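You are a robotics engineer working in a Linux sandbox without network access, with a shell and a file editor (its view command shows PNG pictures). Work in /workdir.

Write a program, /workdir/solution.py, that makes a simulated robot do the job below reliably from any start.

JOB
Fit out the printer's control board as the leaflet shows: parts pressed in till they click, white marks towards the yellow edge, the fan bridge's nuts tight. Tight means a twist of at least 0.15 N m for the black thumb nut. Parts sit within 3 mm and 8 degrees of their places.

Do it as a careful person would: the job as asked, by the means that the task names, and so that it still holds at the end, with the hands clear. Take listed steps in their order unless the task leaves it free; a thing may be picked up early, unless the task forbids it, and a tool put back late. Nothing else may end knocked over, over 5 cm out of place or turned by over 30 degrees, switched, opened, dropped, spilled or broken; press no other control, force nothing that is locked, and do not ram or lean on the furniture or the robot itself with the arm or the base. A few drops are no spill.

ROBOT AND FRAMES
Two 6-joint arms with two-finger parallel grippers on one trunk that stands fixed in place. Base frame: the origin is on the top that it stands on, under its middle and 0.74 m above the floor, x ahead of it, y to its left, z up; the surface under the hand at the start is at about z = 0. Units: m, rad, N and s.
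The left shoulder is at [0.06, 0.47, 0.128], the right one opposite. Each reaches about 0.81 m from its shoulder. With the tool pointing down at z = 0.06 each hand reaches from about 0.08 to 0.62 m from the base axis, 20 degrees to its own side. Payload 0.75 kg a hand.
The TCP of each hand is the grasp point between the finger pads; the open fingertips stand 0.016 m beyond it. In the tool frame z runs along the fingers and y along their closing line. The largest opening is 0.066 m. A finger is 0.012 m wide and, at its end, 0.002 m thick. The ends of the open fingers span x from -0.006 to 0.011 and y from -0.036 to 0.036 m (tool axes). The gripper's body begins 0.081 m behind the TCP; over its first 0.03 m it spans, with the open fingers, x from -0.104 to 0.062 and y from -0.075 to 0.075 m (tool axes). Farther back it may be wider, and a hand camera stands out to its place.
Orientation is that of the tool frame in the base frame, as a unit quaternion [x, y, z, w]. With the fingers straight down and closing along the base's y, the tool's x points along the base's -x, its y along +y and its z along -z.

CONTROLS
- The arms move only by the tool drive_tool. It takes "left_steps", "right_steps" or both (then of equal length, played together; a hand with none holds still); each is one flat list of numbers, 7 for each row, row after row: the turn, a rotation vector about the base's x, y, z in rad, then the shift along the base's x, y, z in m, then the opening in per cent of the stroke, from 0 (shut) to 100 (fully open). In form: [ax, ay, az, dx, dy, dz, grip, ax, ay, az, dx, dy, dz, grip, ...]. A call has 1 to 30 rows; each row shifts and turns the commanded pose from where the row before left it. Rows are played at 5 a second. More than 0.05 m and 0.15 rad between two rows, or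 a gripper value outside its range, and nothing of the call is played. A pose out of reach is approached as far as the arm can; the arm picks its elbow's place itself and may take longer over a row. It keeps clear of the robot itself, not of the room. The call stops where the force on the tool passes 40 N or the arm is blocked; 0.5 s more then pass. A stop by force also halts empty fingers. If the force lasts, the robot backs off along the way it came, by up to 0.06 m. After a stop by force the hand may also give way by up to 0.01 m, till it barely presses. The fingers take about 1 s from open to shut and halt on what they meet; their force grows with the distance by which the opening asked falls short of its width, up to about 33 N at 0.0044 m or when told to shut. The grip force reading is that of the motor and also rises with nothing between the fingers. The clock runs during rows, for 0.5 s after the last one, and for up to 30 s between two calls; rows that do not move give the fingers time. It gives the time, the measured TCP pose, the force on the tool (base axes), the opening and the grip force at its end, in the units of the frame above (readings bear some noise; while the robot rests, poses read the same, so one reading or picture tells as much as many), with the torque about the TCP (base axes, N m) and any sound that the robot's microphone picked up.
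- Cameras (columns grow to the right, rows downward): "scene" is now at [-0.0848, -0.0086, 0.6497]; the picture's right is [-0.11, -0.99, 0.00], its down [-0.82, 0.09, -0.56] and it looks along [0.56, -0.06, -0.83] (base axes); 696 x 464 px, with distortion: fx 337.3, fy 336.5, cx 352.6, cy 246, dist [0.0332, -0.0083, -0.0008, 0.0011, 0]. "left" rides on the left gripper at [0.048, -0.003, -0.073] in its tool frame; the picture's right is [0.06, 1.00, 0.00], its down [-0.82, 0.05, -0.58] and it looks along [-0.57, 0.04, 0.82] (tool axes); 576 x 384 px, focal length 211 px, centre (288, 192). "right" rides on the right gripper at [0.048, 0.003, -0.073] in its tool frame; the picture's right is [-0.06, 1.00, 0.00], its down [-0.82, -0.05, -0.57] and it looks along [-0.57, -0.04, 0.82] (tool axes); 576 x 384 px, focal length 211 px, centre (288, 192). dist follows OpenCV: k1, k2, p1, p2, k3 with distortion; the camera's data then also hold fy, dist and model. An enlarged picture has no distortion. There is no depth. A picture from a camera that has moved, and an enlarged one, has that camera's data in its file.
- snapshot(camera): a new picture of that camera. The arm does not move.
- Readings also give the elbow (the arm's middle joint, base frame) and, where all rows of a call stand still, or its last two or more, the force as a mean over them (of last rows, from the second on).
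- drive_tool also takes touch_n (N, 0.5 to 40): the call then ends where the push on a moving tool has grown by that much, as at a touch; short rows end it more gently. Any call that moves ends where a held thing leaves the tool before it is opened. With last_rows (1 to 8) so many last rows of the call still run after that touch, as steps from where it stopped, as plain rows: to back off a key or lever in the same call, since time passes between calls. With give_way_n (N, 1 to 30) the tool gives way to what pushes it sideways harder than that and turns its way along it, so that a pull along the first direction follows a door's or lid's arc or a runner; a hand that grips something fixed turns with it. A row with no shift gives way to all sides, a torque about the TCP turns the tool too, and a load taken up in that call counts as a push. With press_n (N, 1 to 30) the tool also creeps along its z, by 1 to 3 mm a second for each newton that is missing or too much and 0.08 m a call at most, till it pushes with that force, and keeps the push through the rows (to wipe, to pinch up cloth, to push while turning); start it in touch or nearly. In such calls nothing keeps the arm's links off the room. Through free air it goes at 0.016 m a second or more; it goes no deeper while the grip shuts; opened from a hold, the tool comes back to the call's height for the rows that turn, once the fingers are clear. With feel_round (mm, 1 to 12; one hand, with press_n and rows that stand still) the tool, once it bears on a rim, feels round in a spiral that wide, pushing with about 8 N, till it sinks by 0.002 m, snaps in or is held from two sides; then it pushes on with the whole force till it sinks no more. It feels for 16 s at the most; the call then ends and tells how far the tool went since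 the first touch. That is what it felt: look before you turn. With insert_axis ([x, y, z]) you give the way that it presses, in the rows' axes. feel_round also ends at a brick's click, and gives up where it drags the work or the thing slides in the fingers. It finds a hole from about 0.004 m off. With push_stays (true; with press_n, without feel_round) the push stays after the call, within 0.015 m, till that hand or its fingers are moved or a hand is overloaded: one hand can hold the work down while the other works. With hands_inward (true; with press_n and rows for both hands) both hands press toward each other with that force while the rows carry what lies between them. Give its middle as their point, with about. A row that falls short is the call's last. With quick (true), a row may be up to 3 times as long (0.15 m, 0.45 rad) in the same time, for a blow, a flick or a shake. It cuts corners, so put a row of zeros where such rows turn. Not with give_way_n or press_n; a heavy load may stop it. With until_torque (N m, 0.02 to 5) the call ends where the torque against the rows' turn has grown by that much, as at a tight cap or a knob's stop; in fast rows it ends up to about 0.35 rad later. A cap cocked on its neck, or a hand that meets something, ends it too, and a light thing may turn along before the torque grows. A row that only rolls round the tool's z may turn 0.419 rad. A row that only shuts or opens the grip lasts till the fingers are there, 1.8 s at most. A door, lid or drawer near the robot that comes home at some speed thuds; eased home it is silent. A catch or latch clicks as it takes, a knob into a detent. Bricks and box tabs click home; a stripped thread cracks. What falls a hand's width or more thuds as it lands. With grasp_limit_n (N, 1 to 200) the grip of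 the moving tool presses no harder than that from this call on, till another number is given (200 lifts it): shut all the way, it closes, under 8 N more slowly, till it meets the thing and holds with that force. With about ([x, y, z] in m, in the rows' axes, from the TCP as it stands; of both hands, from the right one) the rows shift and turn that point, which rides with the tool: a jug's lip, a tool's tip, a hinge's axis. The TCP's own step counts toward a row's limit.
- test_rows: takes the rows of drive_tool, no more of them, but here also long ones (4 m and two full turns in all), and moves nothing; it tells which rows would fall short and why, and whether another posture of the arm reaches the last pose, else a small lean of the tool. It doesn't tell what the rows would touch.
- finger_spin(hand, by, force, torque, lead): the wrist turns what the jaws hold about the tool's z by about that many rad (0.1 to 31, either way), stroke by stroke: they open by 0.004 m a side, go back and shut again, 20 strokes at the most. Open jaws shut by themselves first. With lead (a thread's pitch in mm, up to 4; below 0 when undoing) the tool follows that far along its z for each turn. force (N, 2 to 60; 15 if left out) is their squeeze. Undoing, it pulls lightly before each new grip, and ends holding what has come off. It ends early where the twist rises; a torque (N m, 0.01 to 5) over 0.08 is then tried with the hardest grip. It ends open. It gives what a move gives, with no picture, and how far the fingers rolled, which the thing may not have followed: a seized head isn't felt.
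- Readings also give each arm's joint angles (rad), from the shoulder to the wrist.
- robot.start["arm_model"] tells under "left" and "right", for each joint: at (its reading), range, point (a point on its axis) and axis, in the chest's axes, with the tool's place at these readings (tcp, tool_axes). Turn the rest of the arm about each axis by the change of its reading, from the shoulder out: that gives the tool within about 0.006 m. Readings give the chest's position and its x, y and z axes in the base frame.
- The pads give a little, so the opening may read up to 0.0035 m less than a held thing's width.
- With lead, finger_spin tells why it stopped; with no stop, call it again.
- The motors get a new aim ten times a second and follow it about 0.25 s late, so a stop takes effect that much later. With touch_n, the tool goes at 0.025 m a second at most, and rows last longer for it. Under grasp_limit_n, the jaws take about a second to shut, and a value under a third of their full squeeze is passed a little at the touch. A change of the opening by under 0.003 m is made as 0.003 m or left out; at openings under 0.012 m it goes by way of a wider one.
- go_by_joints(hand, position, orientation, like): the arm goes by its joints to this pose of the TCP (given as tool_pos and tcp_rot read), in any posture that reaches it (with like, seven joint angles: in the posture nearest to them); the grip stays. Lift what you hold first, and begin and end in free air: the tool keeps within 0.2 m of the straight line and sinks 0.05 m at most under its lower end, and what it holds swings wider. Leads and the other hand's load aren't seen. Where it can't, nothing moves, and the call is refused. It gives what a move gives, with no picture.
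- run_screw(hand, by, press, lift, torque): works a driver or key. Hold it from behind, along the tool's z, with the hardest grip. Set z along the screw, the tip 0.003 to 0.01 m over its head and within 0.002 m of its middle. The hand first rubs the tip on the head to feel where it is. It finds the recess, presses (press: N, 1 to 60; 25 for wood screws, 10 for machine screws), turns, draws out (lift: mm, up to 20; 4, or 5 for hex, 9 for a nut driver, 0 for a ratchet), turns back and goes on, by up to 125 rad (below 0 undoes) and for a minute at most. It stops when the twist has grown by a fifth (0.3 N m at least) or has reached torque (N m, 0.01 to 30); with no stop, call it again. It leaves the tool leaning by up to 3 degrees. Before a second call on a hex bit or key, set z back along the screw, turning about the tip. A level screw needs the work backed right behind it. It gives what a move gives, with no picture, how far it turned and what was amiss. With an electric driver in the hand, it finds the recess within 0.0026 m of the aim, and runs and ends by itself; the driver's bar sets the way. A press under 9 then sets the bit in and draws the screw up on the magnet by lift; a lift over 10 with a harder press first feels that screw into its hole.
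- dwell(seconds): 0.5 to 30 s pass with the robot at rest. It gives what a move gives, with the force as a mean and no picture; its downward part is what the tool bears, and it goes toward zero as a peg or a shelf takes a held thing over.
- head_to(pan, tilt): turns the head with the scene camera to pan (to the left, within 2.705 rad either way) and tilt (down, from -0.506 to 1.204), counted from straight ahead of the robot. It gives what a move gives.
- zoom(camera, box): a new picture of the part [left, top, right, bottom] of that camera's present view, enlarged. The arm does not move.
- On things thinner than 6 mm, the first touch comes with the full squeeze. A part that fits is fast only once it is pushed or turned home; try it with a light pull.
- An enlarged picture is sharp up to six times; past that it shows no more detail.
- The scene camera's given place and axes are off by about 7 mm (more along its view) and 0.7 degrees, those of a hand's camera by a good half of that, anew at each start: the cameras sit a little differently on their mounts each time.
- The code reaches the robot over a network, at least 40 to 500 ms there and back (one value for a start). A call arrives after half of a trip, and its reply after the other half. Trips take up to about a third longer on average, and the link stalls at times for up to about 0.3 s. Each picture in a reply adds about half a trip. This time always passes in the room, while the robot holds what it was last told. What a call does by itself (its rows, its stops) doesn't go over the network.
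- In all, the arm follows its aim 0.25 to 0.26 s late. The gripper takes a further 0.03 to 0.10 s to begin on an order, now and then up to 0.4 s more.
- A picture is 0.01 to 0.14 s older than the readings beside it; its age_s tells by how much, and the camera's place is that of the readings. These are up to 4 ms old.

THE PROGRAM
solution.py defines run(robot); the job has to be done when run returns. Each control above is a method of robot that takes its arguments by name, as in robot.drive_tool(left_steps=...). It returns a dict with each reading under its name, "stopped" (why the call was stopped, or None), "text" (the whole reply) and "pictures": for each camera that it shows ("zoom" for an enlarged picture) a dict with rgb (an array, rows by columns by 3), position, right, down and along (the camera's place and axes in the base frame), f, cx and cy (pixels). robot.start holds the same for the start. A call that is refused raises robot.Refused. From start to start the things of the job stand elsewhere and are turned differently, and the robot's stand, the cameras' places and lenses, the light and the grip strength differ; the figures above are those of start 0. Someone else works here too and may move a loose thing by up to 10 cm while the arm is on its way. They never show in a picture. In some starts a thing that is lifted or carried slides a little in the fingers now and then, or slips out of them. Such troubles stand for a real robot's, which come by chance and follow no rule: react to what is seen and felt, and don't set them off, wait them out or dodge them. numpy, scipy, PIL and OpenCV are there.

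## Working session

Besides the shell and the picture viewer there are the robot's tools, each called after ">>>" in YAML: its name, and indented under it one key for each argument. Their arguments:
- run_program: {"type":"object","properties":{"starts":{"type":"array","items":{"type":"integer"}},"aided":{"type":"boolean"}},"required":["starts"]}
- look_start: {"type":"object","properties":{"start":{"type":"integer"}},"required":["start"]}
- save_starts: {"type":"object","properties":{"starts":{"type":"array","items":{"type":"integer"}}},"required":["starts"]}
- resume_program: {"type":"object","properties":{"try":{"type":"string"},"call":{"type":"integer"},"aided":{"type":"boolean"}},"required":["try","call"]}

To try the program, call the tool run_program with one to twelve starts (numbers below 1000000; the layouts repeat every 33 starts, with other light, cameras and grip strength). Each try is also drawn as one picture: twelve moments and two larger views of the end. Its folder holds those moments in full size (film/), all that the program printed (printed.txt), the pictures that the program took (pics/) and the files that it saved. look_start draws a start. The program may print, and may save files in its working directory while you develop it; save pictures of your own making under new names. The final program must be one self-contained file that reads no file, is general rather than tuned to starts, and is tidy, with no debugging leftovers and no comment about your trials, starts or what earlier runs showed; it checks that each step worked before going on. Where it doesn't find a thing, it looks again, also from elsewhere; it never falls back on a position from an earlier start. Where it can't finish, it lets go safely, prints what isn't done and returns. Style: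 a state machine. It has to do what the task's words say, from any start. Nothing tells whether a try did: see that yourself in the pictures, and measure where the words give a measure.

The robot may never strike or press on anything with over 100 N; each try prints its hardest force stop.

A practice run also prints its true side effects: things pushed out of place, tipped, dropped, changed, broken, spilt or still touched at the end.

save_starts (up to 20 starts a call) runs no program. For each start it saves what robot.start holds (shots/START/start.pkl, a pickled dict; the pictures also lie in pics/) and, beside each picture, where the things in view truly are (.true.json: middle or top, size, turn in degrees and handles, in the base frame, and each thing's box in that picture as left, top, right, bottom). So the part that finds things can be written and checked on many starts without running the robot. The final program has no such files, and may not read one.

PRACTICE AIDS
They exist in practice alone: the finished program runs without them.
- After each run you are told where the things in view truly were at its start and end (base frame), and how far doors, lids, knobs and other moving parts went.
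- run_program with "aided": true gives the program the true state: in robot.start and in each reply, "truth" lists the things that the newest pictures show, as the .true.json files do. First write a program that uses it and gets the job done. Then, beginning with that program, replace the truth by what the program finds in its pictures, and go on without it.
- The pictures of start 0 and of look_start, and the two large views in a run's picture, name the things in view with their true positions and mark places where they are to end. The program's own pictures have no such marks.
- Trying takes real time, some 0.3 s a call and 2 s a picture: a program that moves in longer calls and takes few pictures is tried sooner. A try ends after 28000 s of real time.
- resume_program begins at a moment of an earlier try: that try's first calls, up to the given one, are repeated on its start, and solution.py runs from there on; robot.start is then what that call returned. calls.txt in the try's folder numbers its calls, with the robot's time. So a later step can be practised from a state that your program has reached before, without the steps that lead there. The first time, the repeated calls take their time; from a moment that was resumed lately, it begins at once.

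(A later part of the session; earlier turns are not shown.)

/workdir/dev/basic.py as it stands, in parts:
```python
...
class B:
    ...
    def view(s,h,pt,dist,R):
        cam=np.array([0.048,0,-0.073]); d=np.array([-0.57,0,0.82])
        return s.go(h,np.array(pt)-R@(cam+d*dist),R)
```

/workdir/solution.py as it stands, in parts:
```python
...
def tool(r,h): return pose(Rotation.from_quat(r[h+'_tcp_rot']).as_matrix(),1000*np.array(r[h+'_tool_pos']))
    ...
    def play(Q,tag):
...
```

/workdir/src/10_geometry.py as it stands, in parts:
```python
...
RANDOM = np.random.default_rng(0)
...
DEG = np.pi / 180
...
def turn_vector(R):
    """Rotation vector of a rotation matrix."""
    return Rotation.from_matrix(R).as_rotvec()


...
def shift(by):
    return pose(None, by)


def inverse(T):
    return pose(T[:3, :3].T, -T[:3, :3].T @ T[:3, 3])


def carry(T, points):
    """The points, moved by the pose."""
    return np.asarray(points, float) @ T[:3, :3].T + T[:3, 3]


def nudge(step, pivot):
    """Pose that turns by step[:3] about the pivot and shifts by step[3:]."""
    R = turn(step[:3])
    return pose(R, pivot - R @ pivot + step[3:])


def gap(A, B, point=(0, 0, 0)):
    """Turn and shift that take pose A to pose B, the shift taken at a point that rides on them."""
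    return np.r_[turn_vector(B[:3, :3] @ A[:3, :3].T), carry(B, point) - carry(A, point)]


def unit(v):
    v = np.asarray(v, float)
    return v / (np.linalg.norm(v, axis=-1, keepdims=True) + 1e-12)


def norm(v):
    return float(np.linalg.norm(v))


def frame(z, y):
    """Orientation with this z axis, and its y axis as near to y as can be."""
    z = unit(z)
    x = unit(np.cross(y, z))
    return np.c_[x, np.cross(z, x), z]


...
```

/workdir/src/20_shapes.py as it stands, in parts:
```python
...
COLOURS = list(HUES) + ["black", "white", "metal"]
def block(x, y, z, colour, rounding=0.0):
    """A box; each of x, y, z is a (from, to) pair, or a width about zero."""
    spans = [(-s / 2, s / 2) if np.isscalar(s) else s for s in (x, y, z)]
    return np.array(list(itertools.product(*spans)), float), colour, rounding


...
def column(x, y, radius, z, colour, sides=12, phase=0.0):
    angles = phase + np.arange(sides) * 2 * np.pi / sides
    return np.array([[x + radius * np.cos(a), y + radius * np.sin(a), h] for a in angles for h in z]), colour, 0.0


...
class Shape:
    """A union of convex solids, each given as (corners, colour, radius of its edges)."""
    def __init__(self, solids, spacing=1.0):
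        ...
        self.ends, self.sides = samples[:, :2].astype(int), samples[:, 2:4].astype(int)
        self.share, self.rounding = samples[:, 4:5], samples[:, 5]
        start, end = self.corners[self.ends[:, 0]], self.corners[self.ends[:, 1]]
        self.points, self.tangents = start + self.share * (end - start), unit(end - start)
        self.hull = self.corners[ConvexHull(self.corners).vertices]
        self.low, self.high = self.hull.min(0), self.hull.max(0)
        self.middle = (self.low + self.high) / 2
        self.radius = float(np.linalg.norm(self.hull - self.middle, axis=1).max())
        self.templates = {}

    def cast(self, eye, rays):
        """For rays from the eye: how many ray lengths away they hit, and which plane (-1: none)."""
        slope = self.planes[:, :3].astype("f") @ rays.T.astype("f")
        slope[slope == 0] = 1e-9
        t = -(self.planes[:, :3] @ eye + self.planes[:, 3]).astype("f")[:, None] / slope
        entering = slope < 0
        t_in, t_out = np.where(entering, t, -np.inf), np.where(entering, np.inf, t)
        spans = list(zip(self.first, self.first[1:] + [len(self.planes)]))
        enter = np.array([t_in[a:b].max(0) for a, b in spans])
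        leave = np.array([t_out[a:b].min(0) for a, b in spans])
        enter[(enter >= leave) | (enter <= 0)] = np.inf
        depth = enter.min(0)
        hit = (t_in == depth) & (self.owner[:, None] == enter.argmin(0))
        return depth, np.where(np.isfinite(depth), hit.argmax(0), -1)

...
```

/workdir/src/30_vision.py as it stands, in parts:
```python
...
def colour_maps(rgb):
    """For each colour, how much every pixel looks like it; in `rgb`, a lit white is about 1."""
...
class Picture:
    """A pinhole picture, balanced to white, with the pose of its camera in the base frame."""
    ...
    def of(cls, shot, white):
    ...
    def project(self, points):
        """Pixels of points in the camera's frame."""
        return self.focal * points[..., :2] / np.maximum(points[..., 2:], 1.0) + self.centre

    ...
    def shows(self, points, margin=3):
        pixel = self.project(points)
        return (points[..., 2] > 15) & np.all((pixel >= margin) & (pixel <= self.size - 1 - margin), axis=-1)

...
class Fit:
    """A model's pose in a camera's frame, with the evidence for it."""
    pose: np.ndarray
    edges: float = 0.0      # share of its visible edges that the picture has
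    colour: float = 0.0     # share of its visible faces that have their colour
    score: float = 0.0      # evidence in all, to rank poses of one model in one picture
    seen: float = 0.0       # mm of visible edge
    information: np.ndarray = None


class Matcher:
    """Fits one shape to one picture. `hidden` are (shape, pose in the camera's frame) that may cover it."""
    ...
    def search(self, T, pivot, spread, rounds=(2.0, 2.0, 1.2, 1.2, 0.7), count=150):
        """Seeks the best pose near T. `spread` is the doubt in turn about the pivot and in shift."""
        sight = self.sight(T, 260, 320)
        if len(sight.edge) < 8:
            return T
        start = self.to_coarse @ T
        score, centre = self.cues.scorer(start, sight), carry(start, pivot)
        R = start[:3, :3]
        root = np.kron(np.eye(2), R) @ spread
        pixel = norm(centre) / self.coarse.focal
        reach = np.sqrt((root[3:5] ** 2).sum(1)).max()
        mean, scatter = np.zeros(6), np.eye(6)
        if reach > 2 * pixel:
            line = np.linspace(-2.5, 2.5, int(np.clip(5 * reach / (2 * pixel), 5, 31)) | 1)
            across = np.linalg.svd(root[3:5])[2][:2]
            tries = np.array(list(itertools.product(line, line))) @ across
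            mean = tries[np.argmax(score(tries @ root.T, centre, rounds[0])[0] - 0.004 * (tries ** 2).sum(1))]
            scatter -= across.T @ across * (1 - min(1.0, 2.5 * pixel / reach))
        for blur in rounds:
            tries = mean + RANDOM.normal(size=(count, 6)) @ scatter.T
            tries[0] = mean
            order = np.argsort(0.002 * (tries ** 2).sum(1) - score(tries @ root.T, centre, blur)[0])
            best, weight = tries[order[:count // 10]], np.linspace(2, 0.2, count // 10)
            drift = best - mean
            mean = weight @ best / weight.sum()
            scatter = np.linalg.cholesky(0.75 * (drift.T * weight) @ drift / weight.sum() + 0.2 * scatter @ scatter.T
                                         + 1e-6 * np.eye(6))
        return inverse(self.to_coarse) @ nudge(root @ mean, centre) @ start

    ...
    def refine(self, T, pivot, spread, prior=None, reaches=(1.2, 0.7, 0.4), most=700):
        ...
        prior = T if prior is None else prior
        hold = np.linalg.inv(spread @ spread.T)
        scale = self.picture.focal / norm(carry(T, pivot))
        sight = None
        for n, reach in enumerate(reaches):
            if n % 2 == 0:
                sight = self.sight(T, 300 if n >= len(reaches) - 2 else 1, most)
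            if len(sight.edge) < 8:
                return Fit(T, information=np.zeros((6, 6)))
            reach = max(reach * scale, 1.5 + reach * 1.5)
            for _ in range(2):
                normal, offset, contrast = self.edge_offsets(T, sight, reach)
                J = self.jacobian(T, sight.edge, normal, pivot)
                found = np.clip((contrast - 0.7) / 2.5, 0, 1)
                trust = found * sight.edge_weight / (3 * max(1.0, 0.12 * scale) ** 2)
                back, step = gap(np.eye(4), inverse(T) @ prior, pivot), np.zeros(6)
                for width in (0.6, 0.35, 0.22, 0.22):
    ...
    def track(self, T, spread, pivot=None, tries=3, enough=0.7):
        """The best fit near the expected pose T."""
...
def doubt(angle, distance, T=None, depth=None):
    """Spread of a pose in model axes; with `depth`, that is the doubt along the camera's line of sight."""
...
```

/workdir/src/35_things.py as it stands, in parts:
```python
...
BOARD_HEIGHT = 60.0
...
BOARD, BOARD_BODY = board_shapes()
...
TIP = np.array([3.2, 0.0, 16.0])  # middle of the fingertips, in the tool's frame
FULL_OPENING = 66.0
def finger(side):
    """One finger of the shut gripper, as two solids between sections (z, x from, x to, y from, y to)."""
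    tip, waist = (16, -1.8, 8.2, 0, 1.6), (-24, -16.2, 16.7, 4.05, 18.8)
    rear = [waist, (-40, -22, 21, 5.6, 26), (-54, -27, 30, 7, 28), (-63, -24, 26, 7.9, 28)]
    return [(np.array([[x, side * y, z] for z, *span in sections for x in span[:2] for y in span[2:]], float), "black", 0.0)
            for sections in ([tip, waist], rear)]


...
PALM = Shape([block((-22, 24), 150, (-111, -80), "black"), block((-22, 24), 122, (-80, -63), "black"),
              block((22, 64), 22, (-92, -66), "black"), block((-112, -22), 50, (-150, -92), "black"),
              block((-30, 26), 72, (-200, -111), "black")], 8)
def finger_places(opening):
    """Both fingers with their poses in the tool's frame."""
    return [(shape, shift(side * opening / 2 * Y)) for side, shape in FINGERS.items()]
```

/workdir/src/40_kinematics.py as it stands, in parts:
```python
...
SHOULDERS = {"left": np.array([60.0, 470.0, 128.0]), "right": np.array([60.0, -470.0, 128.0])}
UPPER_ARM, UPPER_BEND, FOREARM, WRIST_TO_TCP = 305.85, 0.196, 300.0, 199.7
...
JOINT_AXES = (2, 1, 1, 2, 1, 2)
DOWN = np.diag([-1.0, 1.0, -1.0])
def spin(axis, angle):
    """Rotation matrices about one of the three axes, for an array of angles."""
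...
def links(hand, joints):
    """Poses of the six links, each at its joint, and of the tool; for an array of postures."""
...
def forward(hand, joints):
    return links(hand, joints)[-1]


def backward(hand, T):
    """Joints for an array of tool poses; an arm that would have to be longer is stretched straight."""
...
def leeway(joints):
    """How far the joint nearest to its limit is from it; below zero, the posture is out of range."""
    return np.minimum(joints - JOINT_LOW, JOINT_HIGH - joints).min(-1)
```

View /workdir/v/a.png

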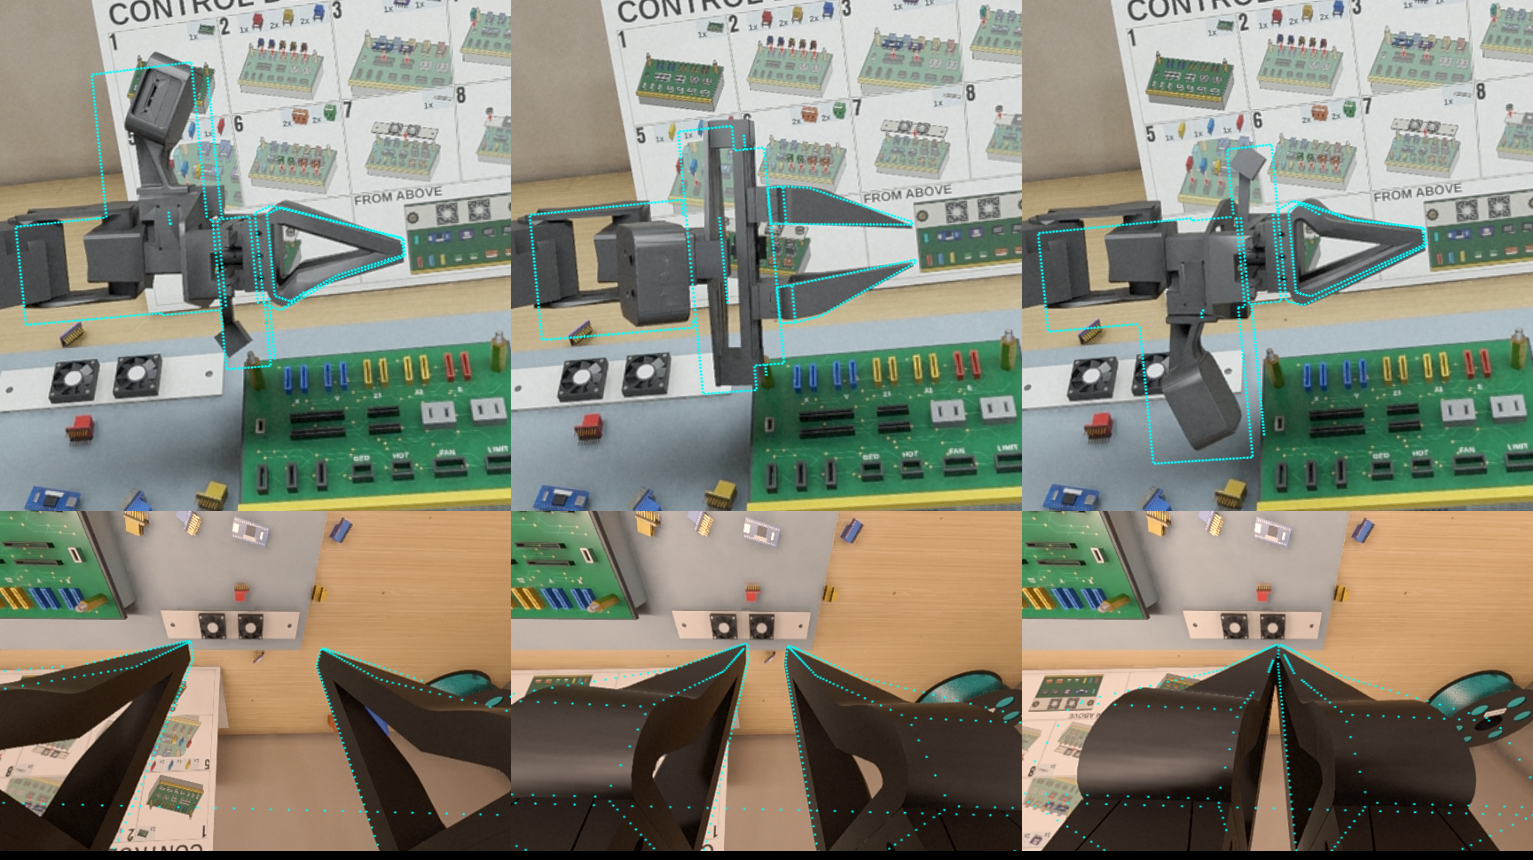

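```bash
cd /workdir; python3 - <<'EOF'
s=open('src/35_things.py').read()
s=s.replace('''    tip, waist = (16, -1.8, 8.2, 0, 1.6), (-24, -16.2, 16.7, 4.05, 18.8)
    rear = [waist, (-40, -22, 21, 5.6, 26), (-54, -27, 30, 7, 28), (-63, -24, 26, 7.9, 28)]
''','''    tip, waist = (16, -1.8, 8.2, 0, 1.6), (-24, -16.2, 16.7, 4.05, 18.8)
    rear = [waist, (-45, -24, 29, 6, 28), (-54, -27, 31, 7, 28), (-63, -24, 26, 7.9, 28)]
''').replace('block((22, 64), 22, (-92, -66), "black")','block((22, 70), 22, (-94, -68), "black")')
open('src/35_things.py','w').write(s)
s=open('src/20_shapes.py').read()
s=s.replace('''        self.templates = {}
''','''        self.templates = {}
        spans = list(zip(self.first, self.first[1:] + [len(planes)]))
        self.spans, most = spans, max(b - a for a, b in spans)
        self.walls = np.array([self.planes[np.resize(np.arange(a, b), most)] for a, b in spans], "f").transpose(1, 0, 2)

    def distance(self, points):
        """How far points lie outside the shape, at least; below zero they are inside."""
        flat = np.reshape(points, (-1, 3)).astype("f")
        heights = self.walls[..., :3] @ flat.T + self.walls[..., 3:]
        return heights.max(0).min(0).reshape(np.shape(points)[:-1])
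''').replace('''        spans = list(zip(self.first, self.first[1:] + [len(self.planes)]))
        enter = np.array([t_in[a:b].max(0) for a, b in spans])
        leave = np.array([t_out[a:b].min(0) for a, b in spans])
''','''        enter = np.array([t_in[a:b].max(0) for a, b in self.spans])
        leave = np.array([t_out[a:b].min(0) for a, b in self.spans])
''')
open('src/20_shapes.py','w').write(s)
s=open('src/10_geometry.py').read()
s=s.replace('''def unit(v):''','''def lever(arm):
    """Matrix that takes a turn and shift at one point to the turn and shift at a point `arm` away from it."""
    M = np.eye(6)
    M[3:, :3] = np.cross(arm, np.eye(3))
    return M


def twice(R):
    """A rotation, applied to both the turn and the shift of a small move."""
    return np.kron(np.eye(2), R[:3, :3])


def unit(v):''')
open('src/10_geometry.py','w').write(s)
s=open('src/30_vision.py').read()
s=s.replace('''        R = start[:3, :3]
        root = np.kron(np.eye(2), R) @ spread
''','''        root = twice(start) @ spread
''')
open('src/30_vision.py','w').write(s)
EOF
cat >> src/40_kinematics.py <<'EOF'


def joint_effects(hand, joints, point):
    """Turn, and shift of a point that rides on the tool, per rad of each joint (one column each)."""
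    chain = links(hand, joints)
    axes = np.array([T[:3, axis] for T, axis in zip(chain, JOINT_AXES)])
    return np.c_[axes, np.cross(axes, point - np.array([T[:3, 3] for T in chain[:6]]))].T


def gravity_loads(hand, joints):
    """Torque of the arm's weight about each joint, in N m."""
    chain = links(hand, joints)
    weights = [(1, (30, 0, 200), 8.0), (2, (0, 0, 140), 7.0), (4, (0, 0, 40), 2.0), (5, (-12, 0, 85), 7.0)]
    loads = np.zeros(np.shape(joints))
    for link, middle, newtons in weights:
        at = chain[link][..., :3, :3] @ np.array(middle, float) + chain[link][..., :3, 3]
        for k in range(1, link + 1):
            reach, axis = (at - chain[k][..., :3, 3]) / 1000, chain[k][..., :3, JOINT_AXES[k]]
            loads[..., k] += newtons * (reach[..., 0] * axis[..., 1] - reach[..., 1] * axis[..., 0])
    return loads
EOF
cat > src/50_rig.py <<'EOF'
# ---------------------------------------------------------------------------------------------
# The robot
# ---------------------------------------------------------------------------------------------

class Trouble(Exception):
    """A step did not work out."""


SAG = np.zeros(6)  # rad that each joint gives per N m of load


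class Camera:
    """Takes pictures. `mount` is its pose on whatever carries it."""

    def __init__(self, robot, name):
        shot = robot.start["pictures"][name]
        self.robot, self.name = robot, name
        self.white = np.percentile(shot["rgb"].reshape(-1, 3), 98, axis=0)
        self.lens = Picture.of(shot, self.white)
        self.barrel = np.array(shot.get("dist", (0, 0))[:2], float)
        self.mount = self.lens.camera

    @property
    def pose(self):
        return self.mount

    def snapshot(self):
        return self.develop(self.robot.snapshot(camera=self.name)["pictures"][self.name])

    def close_up(self, points):
        """An enlarged picture that holds these points of the base frame."""
        seen = carry(inverse(self.pose), np.reshape(points, (-1, 3)))
        flat = seen[:, :2] / np.maximum(seen[:, 2:], 15)
        square = np.minimum((flat ** 2).sum(1, keepdims=True), 2)
        pixels = self.lens.focal * flat * (1 + self.barrel[0] * square + self.barrel[1] * square ** 2) + self.lens.centre
        size, low, high = self.lens.size, pixels.min(0), pixels.max(0)
        half = np.ceil(size[0] * np.clip(((high - low) / size).max(), 1 / 6, 1) / 6) * np.array([3, 2])
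        corner = np.round(np.clip((low + high) / 2, half, size - half) - half)
        box = [int(value) for value in (*corner, *(corner + 2 * half))]
        return self.develop(self.robot.zoom(camera=self.name, box=box)["pictures"]["zoom"])

    def develop(self, shot):
        picture = Picture.of(shot, self.white)
        picture.camera = self.pose
        return picture


class Arm(Camera):
    """An arm with its camera. `motors` are its joints as read, `joints` as they truly stand."""

    def __init__(self, robot, name):
        super().__init__(robot, name)
        self.offsets = np.zeros(6)
        self.read(robot.start)
        self.mount = inverse(self.tool) @ self.mount
        self.aim = self.motors.copy()   # the joints that the motors pull towards
        self.grip = self.opening        # the opening asked for
        self.load = None                # the part that it holds, if any
        side = np.sign(SHOULDERS[name][1])
        self.home = backward(name, pose(DOWN, (300, side * 560, 250)))

    def read(self, reply):
        self.motors = backward(self.name, pose(Rotation.from_quat(reply[self.name + "_tcp_rot"]).as_matrix(),
                                               1000 * np.array(reply[self.name + "_tool_pos"])))
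        self.opening = 1000 * reply[self.name + "_opening"]
        self.force = np.array(reply.get(self.name + "_mean force", reply[self.name + "_wrist_force"]))
        self.update()

    def update(self):
        self.joints = self.motors + self.slack(self.motors)
        self.tool = forward(self.name, self.joints)

    def slack(self, joints):
        return self.offsets + SAG * gravity_loads(self.name, joints)

    @property
    def pose(self):
        return self.tool @ self.mount

    def fingers(self):
        """The fingers, with their poses in the base frame."""
        return [(shape, self.tool @ place) for shape, place in finger_places(self.opening)]

    def dead_band(self):
        """How far each joint stays behind its aim, for friction."""
        wrist = self.tool[:3, 3] - WRIST_TO_TCP * self.tool[:3, 2] - SHOULDERS[self.name]
        return np.array([2.3, 2 + 0.022 * norm(wrist[:2]), 5.5, 3, 3, 2.3]) / 1000

    def line(self, goal, stride):
        """Postures along a straight way of the fingertips to a tool pose, at most `stride` mm apart."""
        step, tips = gap(self.tool, goal, TIP), carry(self.tool, TIP)
        count = int(max(norm(step[3:]) / stride, norm(step[:3]) / 0.1)) + 1
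        return backward(self.name, np.array([nudge(step * k / count, tips) @ self.tool for k in range(1, count + 1)]))


class Rig:
    """The robot's calls, with the joints' friction allowed for."""

    def __init__(self, robot):
        self.robot = robot
        self.arms = [Arm(robot, "left"), Arm(robot, "right")]
        self.scene = Camera(robot, "scene")

    def other(self, arm):
        return self.arms[1 - self.arms.index(arm)]

    def call(self, control, **arguments):
        try:
            reply = getattr(self.robot, control)(**arguments)
        except self.robot.Refused as refusal:
            raise Trouble(f"{control} was refused: {refusal}") from None
        for arm in self.arms:
            arm.read(reply)
        return reply

    def rows(self, arm, steps, **options):
        """Plays steps (turn, shift in mm) of one arm's aim, with its grip as set."""
        grip = float(np.clip(100 * arm.grip / FULL_OPENING, 0, 100))
        flat = [float(value) for step in steps for value in (*step[:3], *(np.array(step[3:]) / 1000), grip)]
        return self.call("drive_tool", **{arm.name + "_steps": flat}, **options)

    def follow(self, arm, postures, rest=0, **options):
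        """Leads an arm through these postures, one to a row. Returns the last reply."""
        band, start = arm.dead_band(), arm.motors
        last, aim, steps = start, arm.aim, []
        lead, pushed = np.clip(aim - start, -band, band), np.zeros(6, bool)
        for wanted in postures - arm.slack(postures):
            moving = np.abs(wanted - last) > 0.0006
            lead, pushed = np.where(moving, np.sign(wanted - last) * band, lead), pushed | moving
            last = np.where(moving, wanted, last)
            step = gap(forward(arm.name, aim), forward(arm.name, last + lead))
            pieces = int(max(norm(step[:3]) / 0.145, norm(step[3:]) / 48)) + 1
            steps += [step / pieces] * pieces
            aim = last + lead
        steps += [np.zeros(6)] * rest
        for first in range(0, len(steps), 30):
            reply = self.rows(arm, steps[first:first + 30], **options)
            if reply["stopped"]:
                arm.aim = arm.motors.copy()
                return reply
        arm.aim = np.where(pushed, arm.motors + lead, np.clip(aim, arm.motors - band, arm.motors + band))
        return reply

    def move(self, arm, goal, stride=12.0, rest=1):
        """Moves the tool straight to a pose."""
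        postures = arm.line(goal, stride)
        if leeway(postures).min() < -0.1 or norm(gap(forward(arm.name, postures[-1]), goal)[3:]) > 1:
            raise Trouble("a pose is out of reach")
        if self.follow(arm, postures, rest)["stopped"]:
            raise Trouble("the arm met something")

    def settle(self, arm, goal, across=0.6, along=1.0, tries=6, point=TIP):
        """Corrects the tool till a point of it is within so many mm of its goal, across and along the fingers."""
        for attempt in range(tries + 1):
            error = twice(goal).T @ gap(arm.tool, goal, point)
            ease = 1 + 0.15 * max(0, attempt - 2)
            if norm(error[3:5]) < across * ease and abs(error[5]) < along * ease and norm(error[:3]) < 1.2 * DEG:
                return True
            if attempt < tries:
                self.move(arm, goal)
        return False

    def set_grip(self, arm, opening, **options):
        arm.grip = float(np.clip(opening, 0, FULL_OPENING))
        return self.rows(arm, [np.zeros(6)], **options)
EOF
cat > src/55_calibration.py <<'EOF'
# ---------------------------------------------------------------------------------------------
# Calibration
# ---------------------------------------------------------------------------------------------

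JOINT_PLAY = np.array([1, 1, 1.2, 2.5, 2.5, 3]) / 1000  # rad by which a joint may stand off its calibrated reading


class Calibration:
    """Kalman filter for the board's pose, the cameras' mounts and the offsets of the arms' joints."""

    def __init__(self, rig, board):
        self.rig, self.board = rig, board
        doubts = {"board": [0.002, 0.002, 0.05, 15, 15, 3], "scene": [0.012] * 3 + [8] * 3, "sag": [0, .002, .003, .02, .02, .02]}
        for arm in rig.arms:
            doubts[arm.name], doubts[arm.name + " joints"] = [0.007] * 3 + [3] * 3, [0.025, 0.02, 0.025, 0.05, 0.05, 0.05]
        self.slots = {name: slice(6 * k, 6 * k + 6) for k, name in enumerate(doubts)}
        self.covariance = np.diag(np.ravel(list(doubts.values())) ** 2)

    def model(self, camera, point, joints=None):
        """How the board seems to move at a point, for errors in the unknowns; and the covariance from joint play."""
        H, noise, eye = np.zeros((6, len(self.covariance))), np.diag([1e-4] * 3 + [0.05] * 3) ** 2, camera.pose
        if camera is not self.rig.scene:
            joints = camera.joints if joints is None else joints
            effects, eye = joint_effects(camera.name, joints, point), forward(camera.name, joints) @ camera.mount
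            H[:, self.slots[camera.name + " joints"]] = -effects
            H[:, self.slots["sag"]] = -effects * gravity_loads(camera.name, joints)
            noise = noise + (effects * JOINT_PLAY ** 2) @ effects.T
        H[:, self.slots[camera.name]] = -lever(point - eye[:3, 3]) @ twice(eye)
        H[:, self.slots["board"]] = lever(point - self.board[:3, 3])
        return H, noise

    def spread(self, camera, pivot):
        """Doubt about where the camera will see the board, in the board's axes."""
        H, noise = self.model(camera, carry(self.board, pivot))
        axes = twice(self.board)
        return np.linalg.cholesky(axes.T @ (H @ self.covariance @ H.T + noise) @ axes)

    def gain(self, arm, joints):
        """How much a look at the board from this posture would tell."""
        H, noise = self.model(arm, self.board[:3, 3], joints)
        return np.linalg.slogdet(np.eye(6) + H @ self.covariance @ H.T @ np.linalg.inv(noise + np.diag([4e-6] * 3 + [0.1] * 3)))[1]

    def see_board(self, camera, fit, pivot):
        total = np.zeros(len(self.covariance))
        for _ in range(3):
            H, noise = self.model(camera, carry(self.board, pivot))
            noise = noise + twice(self.board) @ fit.covariance @ twice(self.board).T
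            K = self.covariance @ H.T @ np.linalg.inv(H @ self.covariance @ H.T + noise)
            step = K @ (gap(self.board, camera.pose @ fit.pose, pivot) + H @ total) - total
            total += step
            self.apply(step)
        self.covariance -= K @ H @ self.covariance

    def see_fingers(self, arm, fit):
        expected = inverse(arm.mount)
        H = np.zeros((6, len(self.covariance)))
        H[:, self.slots[arm.name]] = -lever(carry(expected, TIP))
        noise = twice(expected) @ (fit.covariance + np.diag([0.008] * 3 + [0.15] * 3) ** 2) @ twice(expected).T
        K = self.covariance @ H.T @ np.linalg.inv(H @ self.covariance @ H.T + noise)
        self.apply(K @ gap(expected, fit.pose, TIP))
        self.covariance -= K @ H @ self.covariance

    def allow_board_shift(self, distance):
        self.covariance[self.slots["board"], self.slots["board"]] += np.diag([0, 0, distance / 150, distance, distance, 0]) ** 2

    def apply(self, step):
        self.board = nudge(step[self.slots["board"]], self.board[:3, 3]) @ self.board
        for camera in self.rig.arms + [self.rig.scene]:
            camera.mount = camera.mount @ nudge(step[self.slots[camera.name]], np.zeros(3))
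        SAG[:] += step[self.slots["sag"]]
        for arm in self.rig.arms:
            arm.offsets += step[self.slots[arm.name + " joints"]]
            arm.update()
EOF
python3 - <<'EOF'
s=open('/workdir/src/30_vision.py').read()
s=s.replace('''    information: np.ndarray = None
''','''    information: np.ndarray = field(default_factory=lambda: np.zeros((6, 6)))

    @property
    def covariance(self):
        """Of the turn about the fit's pivot and of the shift, in the model's axes."""
        return np.linalg.inv(self.information + np.diag([4.0] * 3 + [1e-3] * 3))
''').replace("return Fit(T, information=np.zeros((6, 6)))","return Fit(T)")
open('/workdir/src/30_vision.py','w').write(s)
EOF
cat > src/60_room.py <<'EOF'
# ---------------------------------------------------------------------------------------------
# Ways through the room
# ---------------------------------------------------------------------------------------------

# Balls that cover an arm: link, middle, radius.
ARM_BALLS = ([(1, (0, 0, z), 55) for z in (100, 200)] + [(2, (0, 0, z), 52) for z in (0, 70, 140)]
             + [(2, (0, 0, z), 42) for z in (200, 250, 300)]
             + [(6, (0, 0, -150), 45), (6, (3, 0, -2), 24), (6, (2, 0, -40), 38), (6, (52, 0, -80), 22)]
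             + [(6, (x, 0, -120), 36) for x in (-45, -82)] + [(6, (0, y, -92), 33) for y in (-52, 0, 52)])
BALL_RADII = np.array([radius for _, _, radius in ARM_BALLS], float)

TABLE = Shape([block(3000, 3000, (-100, 0), "white")], 500)
CLUTTER = Shape([block(3000, 3000, (-100, 32), "white")], 500)
MAST = Shape([column(-15, 0, 65, (0, 60), "black"), block((-110, 25), 70, (0, 560), "black"),
              block((-160, -20), 150, (540, 760), "black")], 20)
LEAFLET = Shape([block((170, 420), 540, (-60, 300), "white")], 30)  # in the board's frame


def arm_balls(arm, postures, opening):
    """Middles and radii of balls that cover an arm and what it holds, for an array of postures."""
    chain = links(arm.name, postures)
    balls = ARM_BALLS + [(6, (3, side * (opening / 2 + 6), z), radius) for side in (-1, 1) for z, radius in ((4, 15), (-42, 32))]
    if arm.load is not None:
        body, held = arm.load.kind.body, arm.load.held
        size = body.high - body.low
        count = int(size.max() / np.sort(size)[1] + 0.5)
        long = np.eye(3)[size.argmax()] * size.max()
        balls = balls + [(6, carry(held, body.middle + long * ((k + 0.5) / count - 0.5)), norm(size - long * (1 - 1 / count)) / 2)
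                         for k in range(count)]
    middles = [chain[link][..., :3, :3] @ np.array(middle, float) + chain[link][..., :3, 3] for link, middle, _ in balls]
    return np.stack(middles, -2), np.array([radius for _, _, radius in balls], float)


class Room:
    """Plans the arms' ways round the board, the leaflet, the camera's mast and each other."""

    def __init__(self, rig):
        self.rig = rig
        self.obstacles = [(CLUTTER, np.eye(4)), (MAST, np.eye(4))]

    def furnish(self, board):
        fitted = Shape([block((-70, 72), 220, (-60, 36), "metal"), block((20, 68), 220, (0, 62), "metal")], 50)
        self.obstacles[2:] = [(fitted, board), (LEAFLET, board)]

    def clearance(self, arm, postures, alone=False):
        """Free room round the arm in each of these postures."""
        middles, radii = arm_balls(arm, postures, max(arm.opening, arm.grip))
        free = np.min([shape.distance(carry(inverse(place), middles)) for shape, place in self.obstacles], 0)
        near_base = np.linalg.norm(middles[..., 8:, :2] - SHOULDERS[arm.name][:2], axis=-1) - 95
        free[..., 8:] = np.minimum(free[..., 8:], np.maximum(near_base, middles[..., 8:, 2] - 330))
        if not alone:
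            other = self.rig.other(arm)
            theirs, their_radii = arm_balls(other, other.joints, other.opening)
            free = np.minimum(free, (np.linalg.norm(middles[..., None, :] - theirs, axis=-1) - their_radii).min(-1))
        return (free - radii).min(-1)

    @staticmethod
    def leg(arm, start, end):
        """Postures from one to another, a row apart, slower at both ends."""
        probe = forward(arm.name, np.linspace(start, end, 9))
        steps = np.array([gap(a, b) for a, b in zip(probe, probe[1:])])
        rows = 8 * max(np.linalg.norm(steps[:, :3], axis=1).max() / 0.135, np.linalg.norm(steps[:, 3:], axis=1).max() / 40,
                       np.abs(end - start).max() / 8 / 0.2)
        pace = np.r_[0.5, np.ones(int(rows)), 0.5, 0.2]
        return start + np.outer(np.cumsum(pace) / pace.sum(), end - start)

    def is_free(self, arm, start, end):
        """Whether the way keeps its distance, or at least comes no nearer than its ends are."""
        count = int(np.abs(end - start) @ [14, 14, 10, 6, 6, 4]) + 3
        free = self.clearance(arm, np.linspace(start, end, count))
        share = np.linspace(0, 1, count)
        needed = np.minimum(20, np.minimum(free[0] - 2 + 2.5 * count * share, free[-1] - 2 + 2.5 * count * (1 - share)))
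        return bool((free >= needed).all())

    def route(self, arm, goal):
        """The postures to pass on the way to a goal, ending with it."""
        start = arm.joints
        if self.is_free(arm, start, goal):
            return [goal]
        raised = [[backward(arm.name, shift(lift * Z - back * T[:3, 2]) @ T)
                   for lift, back in ((50, 0), (0, 60), (110, 0), (60, 60), (170, 0))] for T in forward(arm.name, [start, goal])]
        stops = np.vstack(raised + [arm.home] + [a + (b - a) * share + RANDOM.normal(size=(25, 6)) * [0.2, 0.25, 0.3, 0.2, 0.3, 0.2]
                                                 for a, b in ((start, goal), (arm.home, goal), (arm.home, start)) for share in (0.3, 0.7)])
        stops = stops[(leeway(stops) > 0) & (self.clearance(arm, stops) > 20)]

        def length(a, b):
            return np.linalg.norm((a - b) * [3, 3, 2.5, 1, 1, 0.7], axis=-1)

        first, last = [], []
        for stop in stops[np.argsort(length(start, stops) + length(stops, goal))]:
            there, back = self.is_free(arm, start, stop), self.is_free(arm, stop, goal)
            if there and back:
                return [stop, goal]
            first, last = first + [stop] * there, last + [stop] * back
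        pairs = sorted(itertools.product(first[:15], last[:15]), key=lambda pair: length(start, pair[0]) + length(*pair) + length(pair[1], goal))
        for a, b in pairs:
            if self.is_free(arm, a, b):
                return [a, b, goal]
        raise Trouble("there is no free way")

    def travel(self, arm, goal):
        """Takes the arm to a posture."""
        for _ in range(2):
            stops = [arm.joints] + self.route(arm, goal)
            if self.rig.follow(arm, np.vstack([self.leg(arm, a, b) for a, b in zip(stops, stops[1:])]), 1)["stopped"]:
                raise Trouble("the arm met something on its way")
            if norm(gap(arm.tool, forward(arm.name, goal))[3:]) < 25 and np.abs(arm.joints - goal).max() < 0.5:
                return
        raise Trouble("the arm did not get there")
EOF
cat > src/70_survey.py <<'EOF'
# ---------------------------------------------------------------------------------------------
# Looking at the bench
# ---------------------------------------------------------------------------------------------

MAT_COLOUR = np.array([0.64, 0.71, 0.77])


def in_view(camera, things):
    """Shapes with poses in the base frame, as poses in a camera's frame."""
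    return [(shape, inverse(camera.pose) @ place) for shape, place in things]


def on_plane(picture, pixel, height):
    """The point at this height that a pixel shows."""
    ray, eye = picture.ray(pixel) @ picture.camera[:3, :3].T, picture.camera[:3, 3]
    return eye + ray * ((height - eye[2]) / np.minimum(ray[..., 2:], -0.05))


class Bench:
    """What is known of the board and of the parts about it."""

    def __init__(self, robot):
        self.rig = Rig(robot)
        self.room = Room(self.rig)
        self.calibration = None
        self.parts = []

    @property
    def board(self):
        return self.calibration.board

    def covers(self, camera, but=None):
        """What may hide things from a camera: the fingers, and the parts that are held or fitted."""
        things = [finger for arm in self.rig.arms for finger in arm.fingers()]
        things += [(PALM, arm.tool) for arm in self.rig.arms if arm is not camera]
        return in_view(camera, things)

    def park(self, arm):
        if np.abs(arm.joints - arm.home).max() > 0.1:
            self.room.travel(arm, arm.home)

    def balance(self, camera, picture):
        """Sets a camera's white from the mat beside the board."""
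        spots = np.array([(x, side * y, 8 - BOARD_HEIGHT) for x in range(-130, 131, 20) for y in range(150, 351, 20) for side in (-1, 1)])
        spots = carry(inverse(picture.camera) @ self.board, spots)
        u, v = picture.project(spots[picture.shows(spots)]).astype(int).T
        colours = cv2.blur(picture.rgb, (3, 3))[v, u]
        colours = colours[colours.sum(1) >= np.percentile(colours.sum(1), 50)] if len(colours) > 30 else []
        if len(colours):
            camera.white = camera.white * np.median(colours, 0) / MAT_COLOUR

    def find_board(self):
        """Finds the board with the scene camera, among the green patches in view."""
        scene = self.rig.scene
        overview = scene.snapshot()
        green = (colour_maps(overview.rgb)[COLOURS.index("board")] > 0.5).astype("u1")
        _, _, stats, middles = cv2.connectedComponentsWithStats(cv2.morphologyEx(green, cv2.MORPH_CLOSE, np.ones((5, 5))))
        yellow = cv2.dilate(colour_maps(overview.rgb)[COLOURS.index("gold")], np.ones((5, 5)))
        patches = [(np.sum(yellow[top:top + height + 5, left:left + width] > 0.5) / area, middle)
                   for (left, top, width, height, area), middle in zip(stats[1:], middles[1:]) if area > 800]
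        for _, middle in sorted(patches, key=lambda patch: -patch[0])[:4]:
            guess = shift(on_plane(overview, middle, BOARD_HEIGHT))
            picture = scene.close_up(carry(guess, BOARD.hull * 1.25))
            fit = Matcher(picture, BOARD, None).track(inverse(scene.pose) @ guess, doubt(0.04, 10), tries=5, enough=0.5)
            if fit.edges > 0.4:
                seen = scene.pose @ fit.pose
                self.calibration = Calibration(self.rig, pose(spin(2, np.arctan2(seen[1, 0], seen[0, 0])), (*seen[:2, 3], BOARD_HEIGHT)))
                self.calibration.see_board(scene, fit, BOARD.middle)
                self.balance(scene, overview)
                self.room.furnish(self.board)
                return
        raise Trouble("the board is not in view")

    def see_board(self, camera, picture, pivot=BOARD.middle):
        """Fits the board to a picture and learns from it. Returns the fit, or None."""
        fit = Matcher(picture, BOARD, None, self.covers(camera)).track(
            inverse(camera.pose) @ self.board, 1.5 * self.calibration.spread(camera, pivot), pivot, tries=4, enough=0.5)
        if fit.edges < 0.4 or fit.seen < 150:
            return None
        self.calibration.see_board(camera, fit, pivot)
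        self.room.furnish(self.board)
        return fit

    def see_fingers(self, arm):
        """Learns from the fingertips where the hand's camera sits."""
        tips = Shape([(corners + side * arm.opening / 2 * Y, colour, 0.0) for side in (-1, 1)
                      for corners, colour, _ in finger(side)[:1]], 0.7)
        expected = inverse(arm.mount)
        picture = arm.close_up(carry(arm.tool, [(x, y * (arm.opening / 2 + 18), z) for x, z in ((16, 20), (-10, -5)) for y in (-1, 1)]))
        fit = Matcher(picture, tips, carry(expected, TIP)).track(expected, doubt(0.008, 2.5), TIP, tries=4, enough=0.4)
        if fit.edges > 0.25:
            self.calibration.see_fingers(arm, fit)

    def viewpoints(self, arm, target, distances, count=600, lowest=40 * DEG):
        """Random postures in which the hand's camera sees a point just above its fingers."""
        up, bearing = np.arcsin(RANDOM.uniform(np.sin(lowest), 1, count)), RANDOM.uniform(-np.pi, np.pi, count)
        eyes = shift(target) @ np.tile(np.eye(4), (count, 1, 1))
        eyes[:, :3, :3] = spin(2, bearing) @ spin(1, np.pi / 2 + up) @ spin(2, RANDOM.uniform(-np.pi, np.pi, count))
        eyes[:, :3, 3] -= eyes[:, :3, 2] * RANDOM.uniform(*distances, (count, 1))
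        tools = eyes @ pose(spin(0, -24 * DEG)) @ inverse(arm.mount)
        postures = backward(arm.name, tools)
        postures = postures[(leeway(postures) > 0.1) & (postures[:, 4] > 0.65)]
        return postures[self.room.clearance(arm, postures) > 30]

    def calibrate(self, arm):
        """Looks at the board from several postures, to learn how the arm truly stands."""
        arm.grip, seen = FULL_OPENING, 0
        for attempt in range(12):
            postures = self.viewpoints(arm, self.board[:3, 3], (170, 420))
            postures = postures[np.argsort(np.abs(postures - arm.joints).max(1))[:60]]
            merit = [self.calibration.gain(arm, joints) - 0.5 * np.abs(joints - arm.joints).max() for joints in postures]
            self.room.travel(arm, postures[np.argmax(merit)])
            if attempt == 0:
                self.balance(arm, arm.snapshot())
            seen += self.see_board(arm, arm.close_up(carry(self.board, BOARD.hull * 1.15))) is not None
            if seen == 6:
                self.park(arm)
                for opening in (60, 22):
                    self.rig.set_grip(arm, opening)
                    self.see_fingers(arm)
                return
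        raise Trouble(f"the {arm.name} camera does not find the board")
EOF
cat > dev/debug.py <<'EOF'
# development aids, appended to the program
import pickle as _pickle, time as _time, sys as _sys
_sys.path.insert(0,'/workdir/dev')
np.set_printoptions(precision=2,suppress=True,linewidth=170)
_LOG=open('log.txt','w',buffering=1); _CLOCK=[0.0,0]; _FITS=open('fits.pkl','wb')
def say(*a): print('[%4.0f #%d]'%tuple(_CLOCK),*a,file=_LOG)
def _wrap(cls,name,after=None,before=None):
    f=getattr(cls,name)
    def g(self,*a,**k):
        if before: before(self,*a,**k)
        r=f(self,*a,**k)
        if after: after(r,self,*a,**k)
        return r
    setattr(cls,name,g)
def _called(r,self,control,**k):
    _CLOCK[0]=r['clock']; _CLOCK[1]+=1
    if 'truth' in r: TRUTH[:]=r['truth']
    extra=[l for l in r['text'].split('\n') if not l.startswith(('clock','left_','right_','chest','head pan','left joints','right joints','truth'))]
    if r['stopped'] or extra: say('   reply',control,r['stopped'],' | '.join(extra)[:400])
TRUTH=[]
_wrap(Rig,'call',_called)
def _developed(P,self,shot):
    _CLOCK[1]+=1; P.number=_CLOCK[1]; P.white=self.white; P.cam=self.name
_wrap(Camera,'develop',_developed)
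def _name(shape):
    for k,v in globals().items():
        for o in (v.values() if isinstance(v,dict) else v if isinstance(v,list) else [v]):
            if o is shape: return k
            if isinstance(o,Kind) and o.shape is shape: return o.name
    return 'other'
def _tracked(fit,self,T,spread,pivot=None,**k):
    P=self.picture; pv=self.shape.middle if pivot is None else pivot; g=twice(T).T@gap(T,fit.pose,pv); sd=np.sqrt(np.diag(fit.covariance))
    say('   track',getattr(P,'cam',''),getattr(P,'number',''),_name(self.shape),'e %.2f c %.2f seen %.0f'%(fit.edges,fit.colour,fit.seen),'moved',g[:3]/DEG,g[3:],'sd',sd[:3]/DEG,sd[3:])
    _pickle.dump(dict(n=getattr(P,'number',0),cam=getattr(P,'cam',''),white=getattr(P,'white',1),camera=P.camera,name=_name(self.shape),solids=self.shape.solids,spacing=self.shape.spacing,T=T,spread=spread,pivot=pivot,fit=fit.__dict__,hidden=[(s.solids,p) for s,p in self.hidden]),_FITS); _FITS.flush()
_wrap(Matcher,'track',_tracked)
EOF
cat > dev/build.py <<'EOF'
import sys,glob
src='\n\n'.join(open(f).read() for f in sorted(glob.glob('/workdir/src/*.py')))
for f in sys.argv[1:]: src+='\n\n'+open('/workdir/dev/%s.py'%f).read()
compile(src,'solution.py','exec'); open('/workdir/solution.py','w').write(src); print(src.count('\n'),'lines')
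EOF
cat > dev/x1.py <<'EOF'
def report(b):
    c=b.calibration; sd=np.sqrt(np.diag(c.covariance)); u=np.r_[[1/DEG]*3,1,1,1]
    say('board',c.board[:3,3],turn_vector(c.board[:3,:3])/DEG,'sd',sd[c.slots['board']]*u)
    for a in b.rig.arms: say(a.name,a.offsets/DEG,'sd',sd[c.slots[a.name+' joints']]/DEG,'mount',a.mount[:3,3],'sd',sd[c.slots[a.name]]*u,a.white)
    say('sag',SAG/DEG,sd[c.slots['sag']]/DEG,'cpu',_time.process_time())
def run(robot):
    b=Bench(robot); rig=b.rig
    for a in rig.arms: rig.move(a,shift([-20,0,30])@a.tool,40)
    for a in rig.arms: b.park(a)
    b.find_board(); report(b)
    for a in rig.arms: b.calibrate(a)
    report(b)
    for a in rig.arms:
        b.calibrate(a)
    report(b)
    a=rig.arms[0]
    for k in range(8):
        goal=pose(spin(2,RANDOM.uniform(-1.5,0.5))@DOWN,[RANDOM.uniform(200,400),RANDOM.uniform(200,500),120])
        b.room.travel(a,backward(a.name,shift([0,0,40])@goal)); out=[]
        for j in range(6):
            rig.move(a,goal); e=gap(goal,a.tool,TIP); out.append('%.1f %.1f %.1f (%.1f)'%(*e[3:],norm(e[:3])/DEG))
        say(' | '.join(out))
EOF
python3 dev/build.py debug x1
```

```text
1401 lines
```

>>> run_program:
  starts: [0,10]

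```text
start 0: the program ran to its end; ended at 251 s after 136 calls; force stops 0; side effects: none; picture: runs/012_start0/film.png
truly, at the start (base frame, m): fan bridge middle [0.385, 0.245, 0.016], turned -90.0 degrees; blue driver module middle [0.255, 0.2, 0.016], turned -123.0 degrees; blue driver module middle [0.261, 0.388, 0.012], turned 67.0 degrees; gold driver module middle [0.259, 0.14, 0.016], turned -19.0 degrees; gold driver module middle [0.334, 0.378, 0.012], turned 90.0 degrees; red driver module middle [0.333, 0.262, 0.016], turned 0.0 degrees; processor module middle [0.265, 0.274, 0.015], turned 78.0 degrees; wireless module middle [0.446, 0.289, 0.009], turned 135.0 degrees; plug-in relay middle [0.082, 0.29, 0.008], turned -135.0 degrees; plug-in relay middle [0.082, 0.13, 0.008], turned 13.0 degrees; red fuse middle [0.152, -0.218, 0.011], turned 135.0 degrees; blue fuse middle [0.232, -0.191, 0.011], turned -176.0 degrees; yellow fuse middle [0.285, -0.245, 0.011], turned -3.0 degrees; green terminal block middle [0.316, -0.367, 0.015], turned -116.0 degrees; green terminal block middle [0.155, -0.313, 0.015], turned -96.0 degrees; orange terminal block middle [0.091, -0.132, 0.007], turned 165.0 degrees
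truly, at the end (base frame, m): fan bridge middle [0.385, 0.245, 0.016], turned -90.0 degrees; blue driver module middle [0.255, 0.2, 0.016], turned -123.0 degrees; blue driver module middle [0.261, 0.388, 0.012], turned 67.0 degrees; gold driver module middle [0.259, 0.14, 0.016], turned -19.0 degrees; gold driver module middle [0.334, 0.378, 0.012], turned 90.0 degrees; red driver module middle [0.333, 0.262, 0.016], turned 0.0 degrees; processor module middle [0.265, 0.274, 0.015], turned 78.0 degrees; wireless module middle [0.446, 0.289, 0.009], turned 135.0 degrees; plug-in relay middle [0.082, 0.29, 0.008], turned -135.0 degrees; plug-in relay middle [0.082, 0.13, 0.008], turned 13.0 degrees; red fuse middle [0.152, -0.218, 0.011], turned 135.0 degrees; blue fuse middle [0.232, -0.191, 0.011], turned -176.0 degrees; yellow fuse middle [0.285, -0.245, 0.011], turned -3.0 degrees; green terminal block middle [0.316, -0.367, 0.015], turned -116.0 degrees; green terminal block middle [0.155, -0.313, 0.015], turned -96.0 degrees; orange terminal block middle [0.091, -0.132, 0.007], turned 165.0 degrees

start 10: the program ran to its end; ended at 213 s after 136 calls; force stops 0; side effects: none; picture: runs/012_start10/film.png
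truly, at the start (base frame, m): fan bridge middle [0.435, 0.045, 0.016], turned -90.0 degrees; blue driver module middle [0.383, 0.14, 0.016], turned 62.0 degrees; blue driver module middle [0.296, -0.022, 0.016], turned -145.0 degrees; gold driver module middle [0.38, 0.039, 0.016], turned 157.0 degrees; gold driver module middle [0.483, 0.096, 0.016], turned -128.0 degrees; red driver module middle [0.306, 0.157, 0.016], turned -140.0 degrees; processor module middle [0.3, 0.105, 0.015], turned -90.0 degrees; wireless module middle [0.352, -0.019, 0.015], turned 159.0 degrees; plug-in relay middle [0.174, 0.209, 0.008], turned -23.0 degrees; plug-in relay middle [0.208, -0.005, 0.016], turned -63.0 degrees; red fuse middle [0.199, -0.35, 0.011], turned -161.0 degrees; blue fuse middle [0.258, -0.553, 0.011], turned -142.0 degrees; yellow fuse middle [0.37, -0.623, 0.003], turned -84.0 degrees; green terminal block middle [0.229, -0.465, 0.015], turned -62.0 degrees; green terminal block middle [0.356, -0.543, 0.015], turned 6.0 degrees; orange terminal block middle [0.335, -0.504, 0.015], turned -112.0 degrees
truly, at the end (base frame, m): fan bridge middle [0.435, 0.045, 0.016], turned -90.0 degrees; blue driver module middle [0.383, 0.14, 0.016], turned 62.0 degrees; blue driver module middle [0.296, -0.022, 0.016], turned -145.0 degrees; gold driver module middle [0.38, 0.039, 0.016], turned 157.0 degrees; gold driver module middle [0.483, 0.096, 0.016], turned -128.0 degrees; red driver module middle [0.306, 0.157, 0.016], turned -140.0 degrees; processor module middle [0.3, 0.105, 0.015], turned -90.0 degrees; wireless module middle [0.352, -0.019, 0.015], turned 159.0 degrees; plug-in relay middle [0.174, 0.209, 0.008], turned -23.0 degrees; plug-in relay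 middle [0.208, -0.005, 0.016], turned -63.0 degrees; red fuse middle [0.199, -0.35, 0.011], turned -161.0 degrees; blue fuse middle [0.258, -0.553, 0.011], turned -142.0 degrees; yellow fuse middle [0.37, -0.623, 0.003], turned -84.0 degrees; green terminal block middle [0.229, -0.465, 0.015], turned -62.0 degrees; green terminal block middle [0.356, -0.543, 0.015], turned 6.0 degrees; orange terminal block middle [0.335, -0.504, 0.015], turned -112.0 degrees
```

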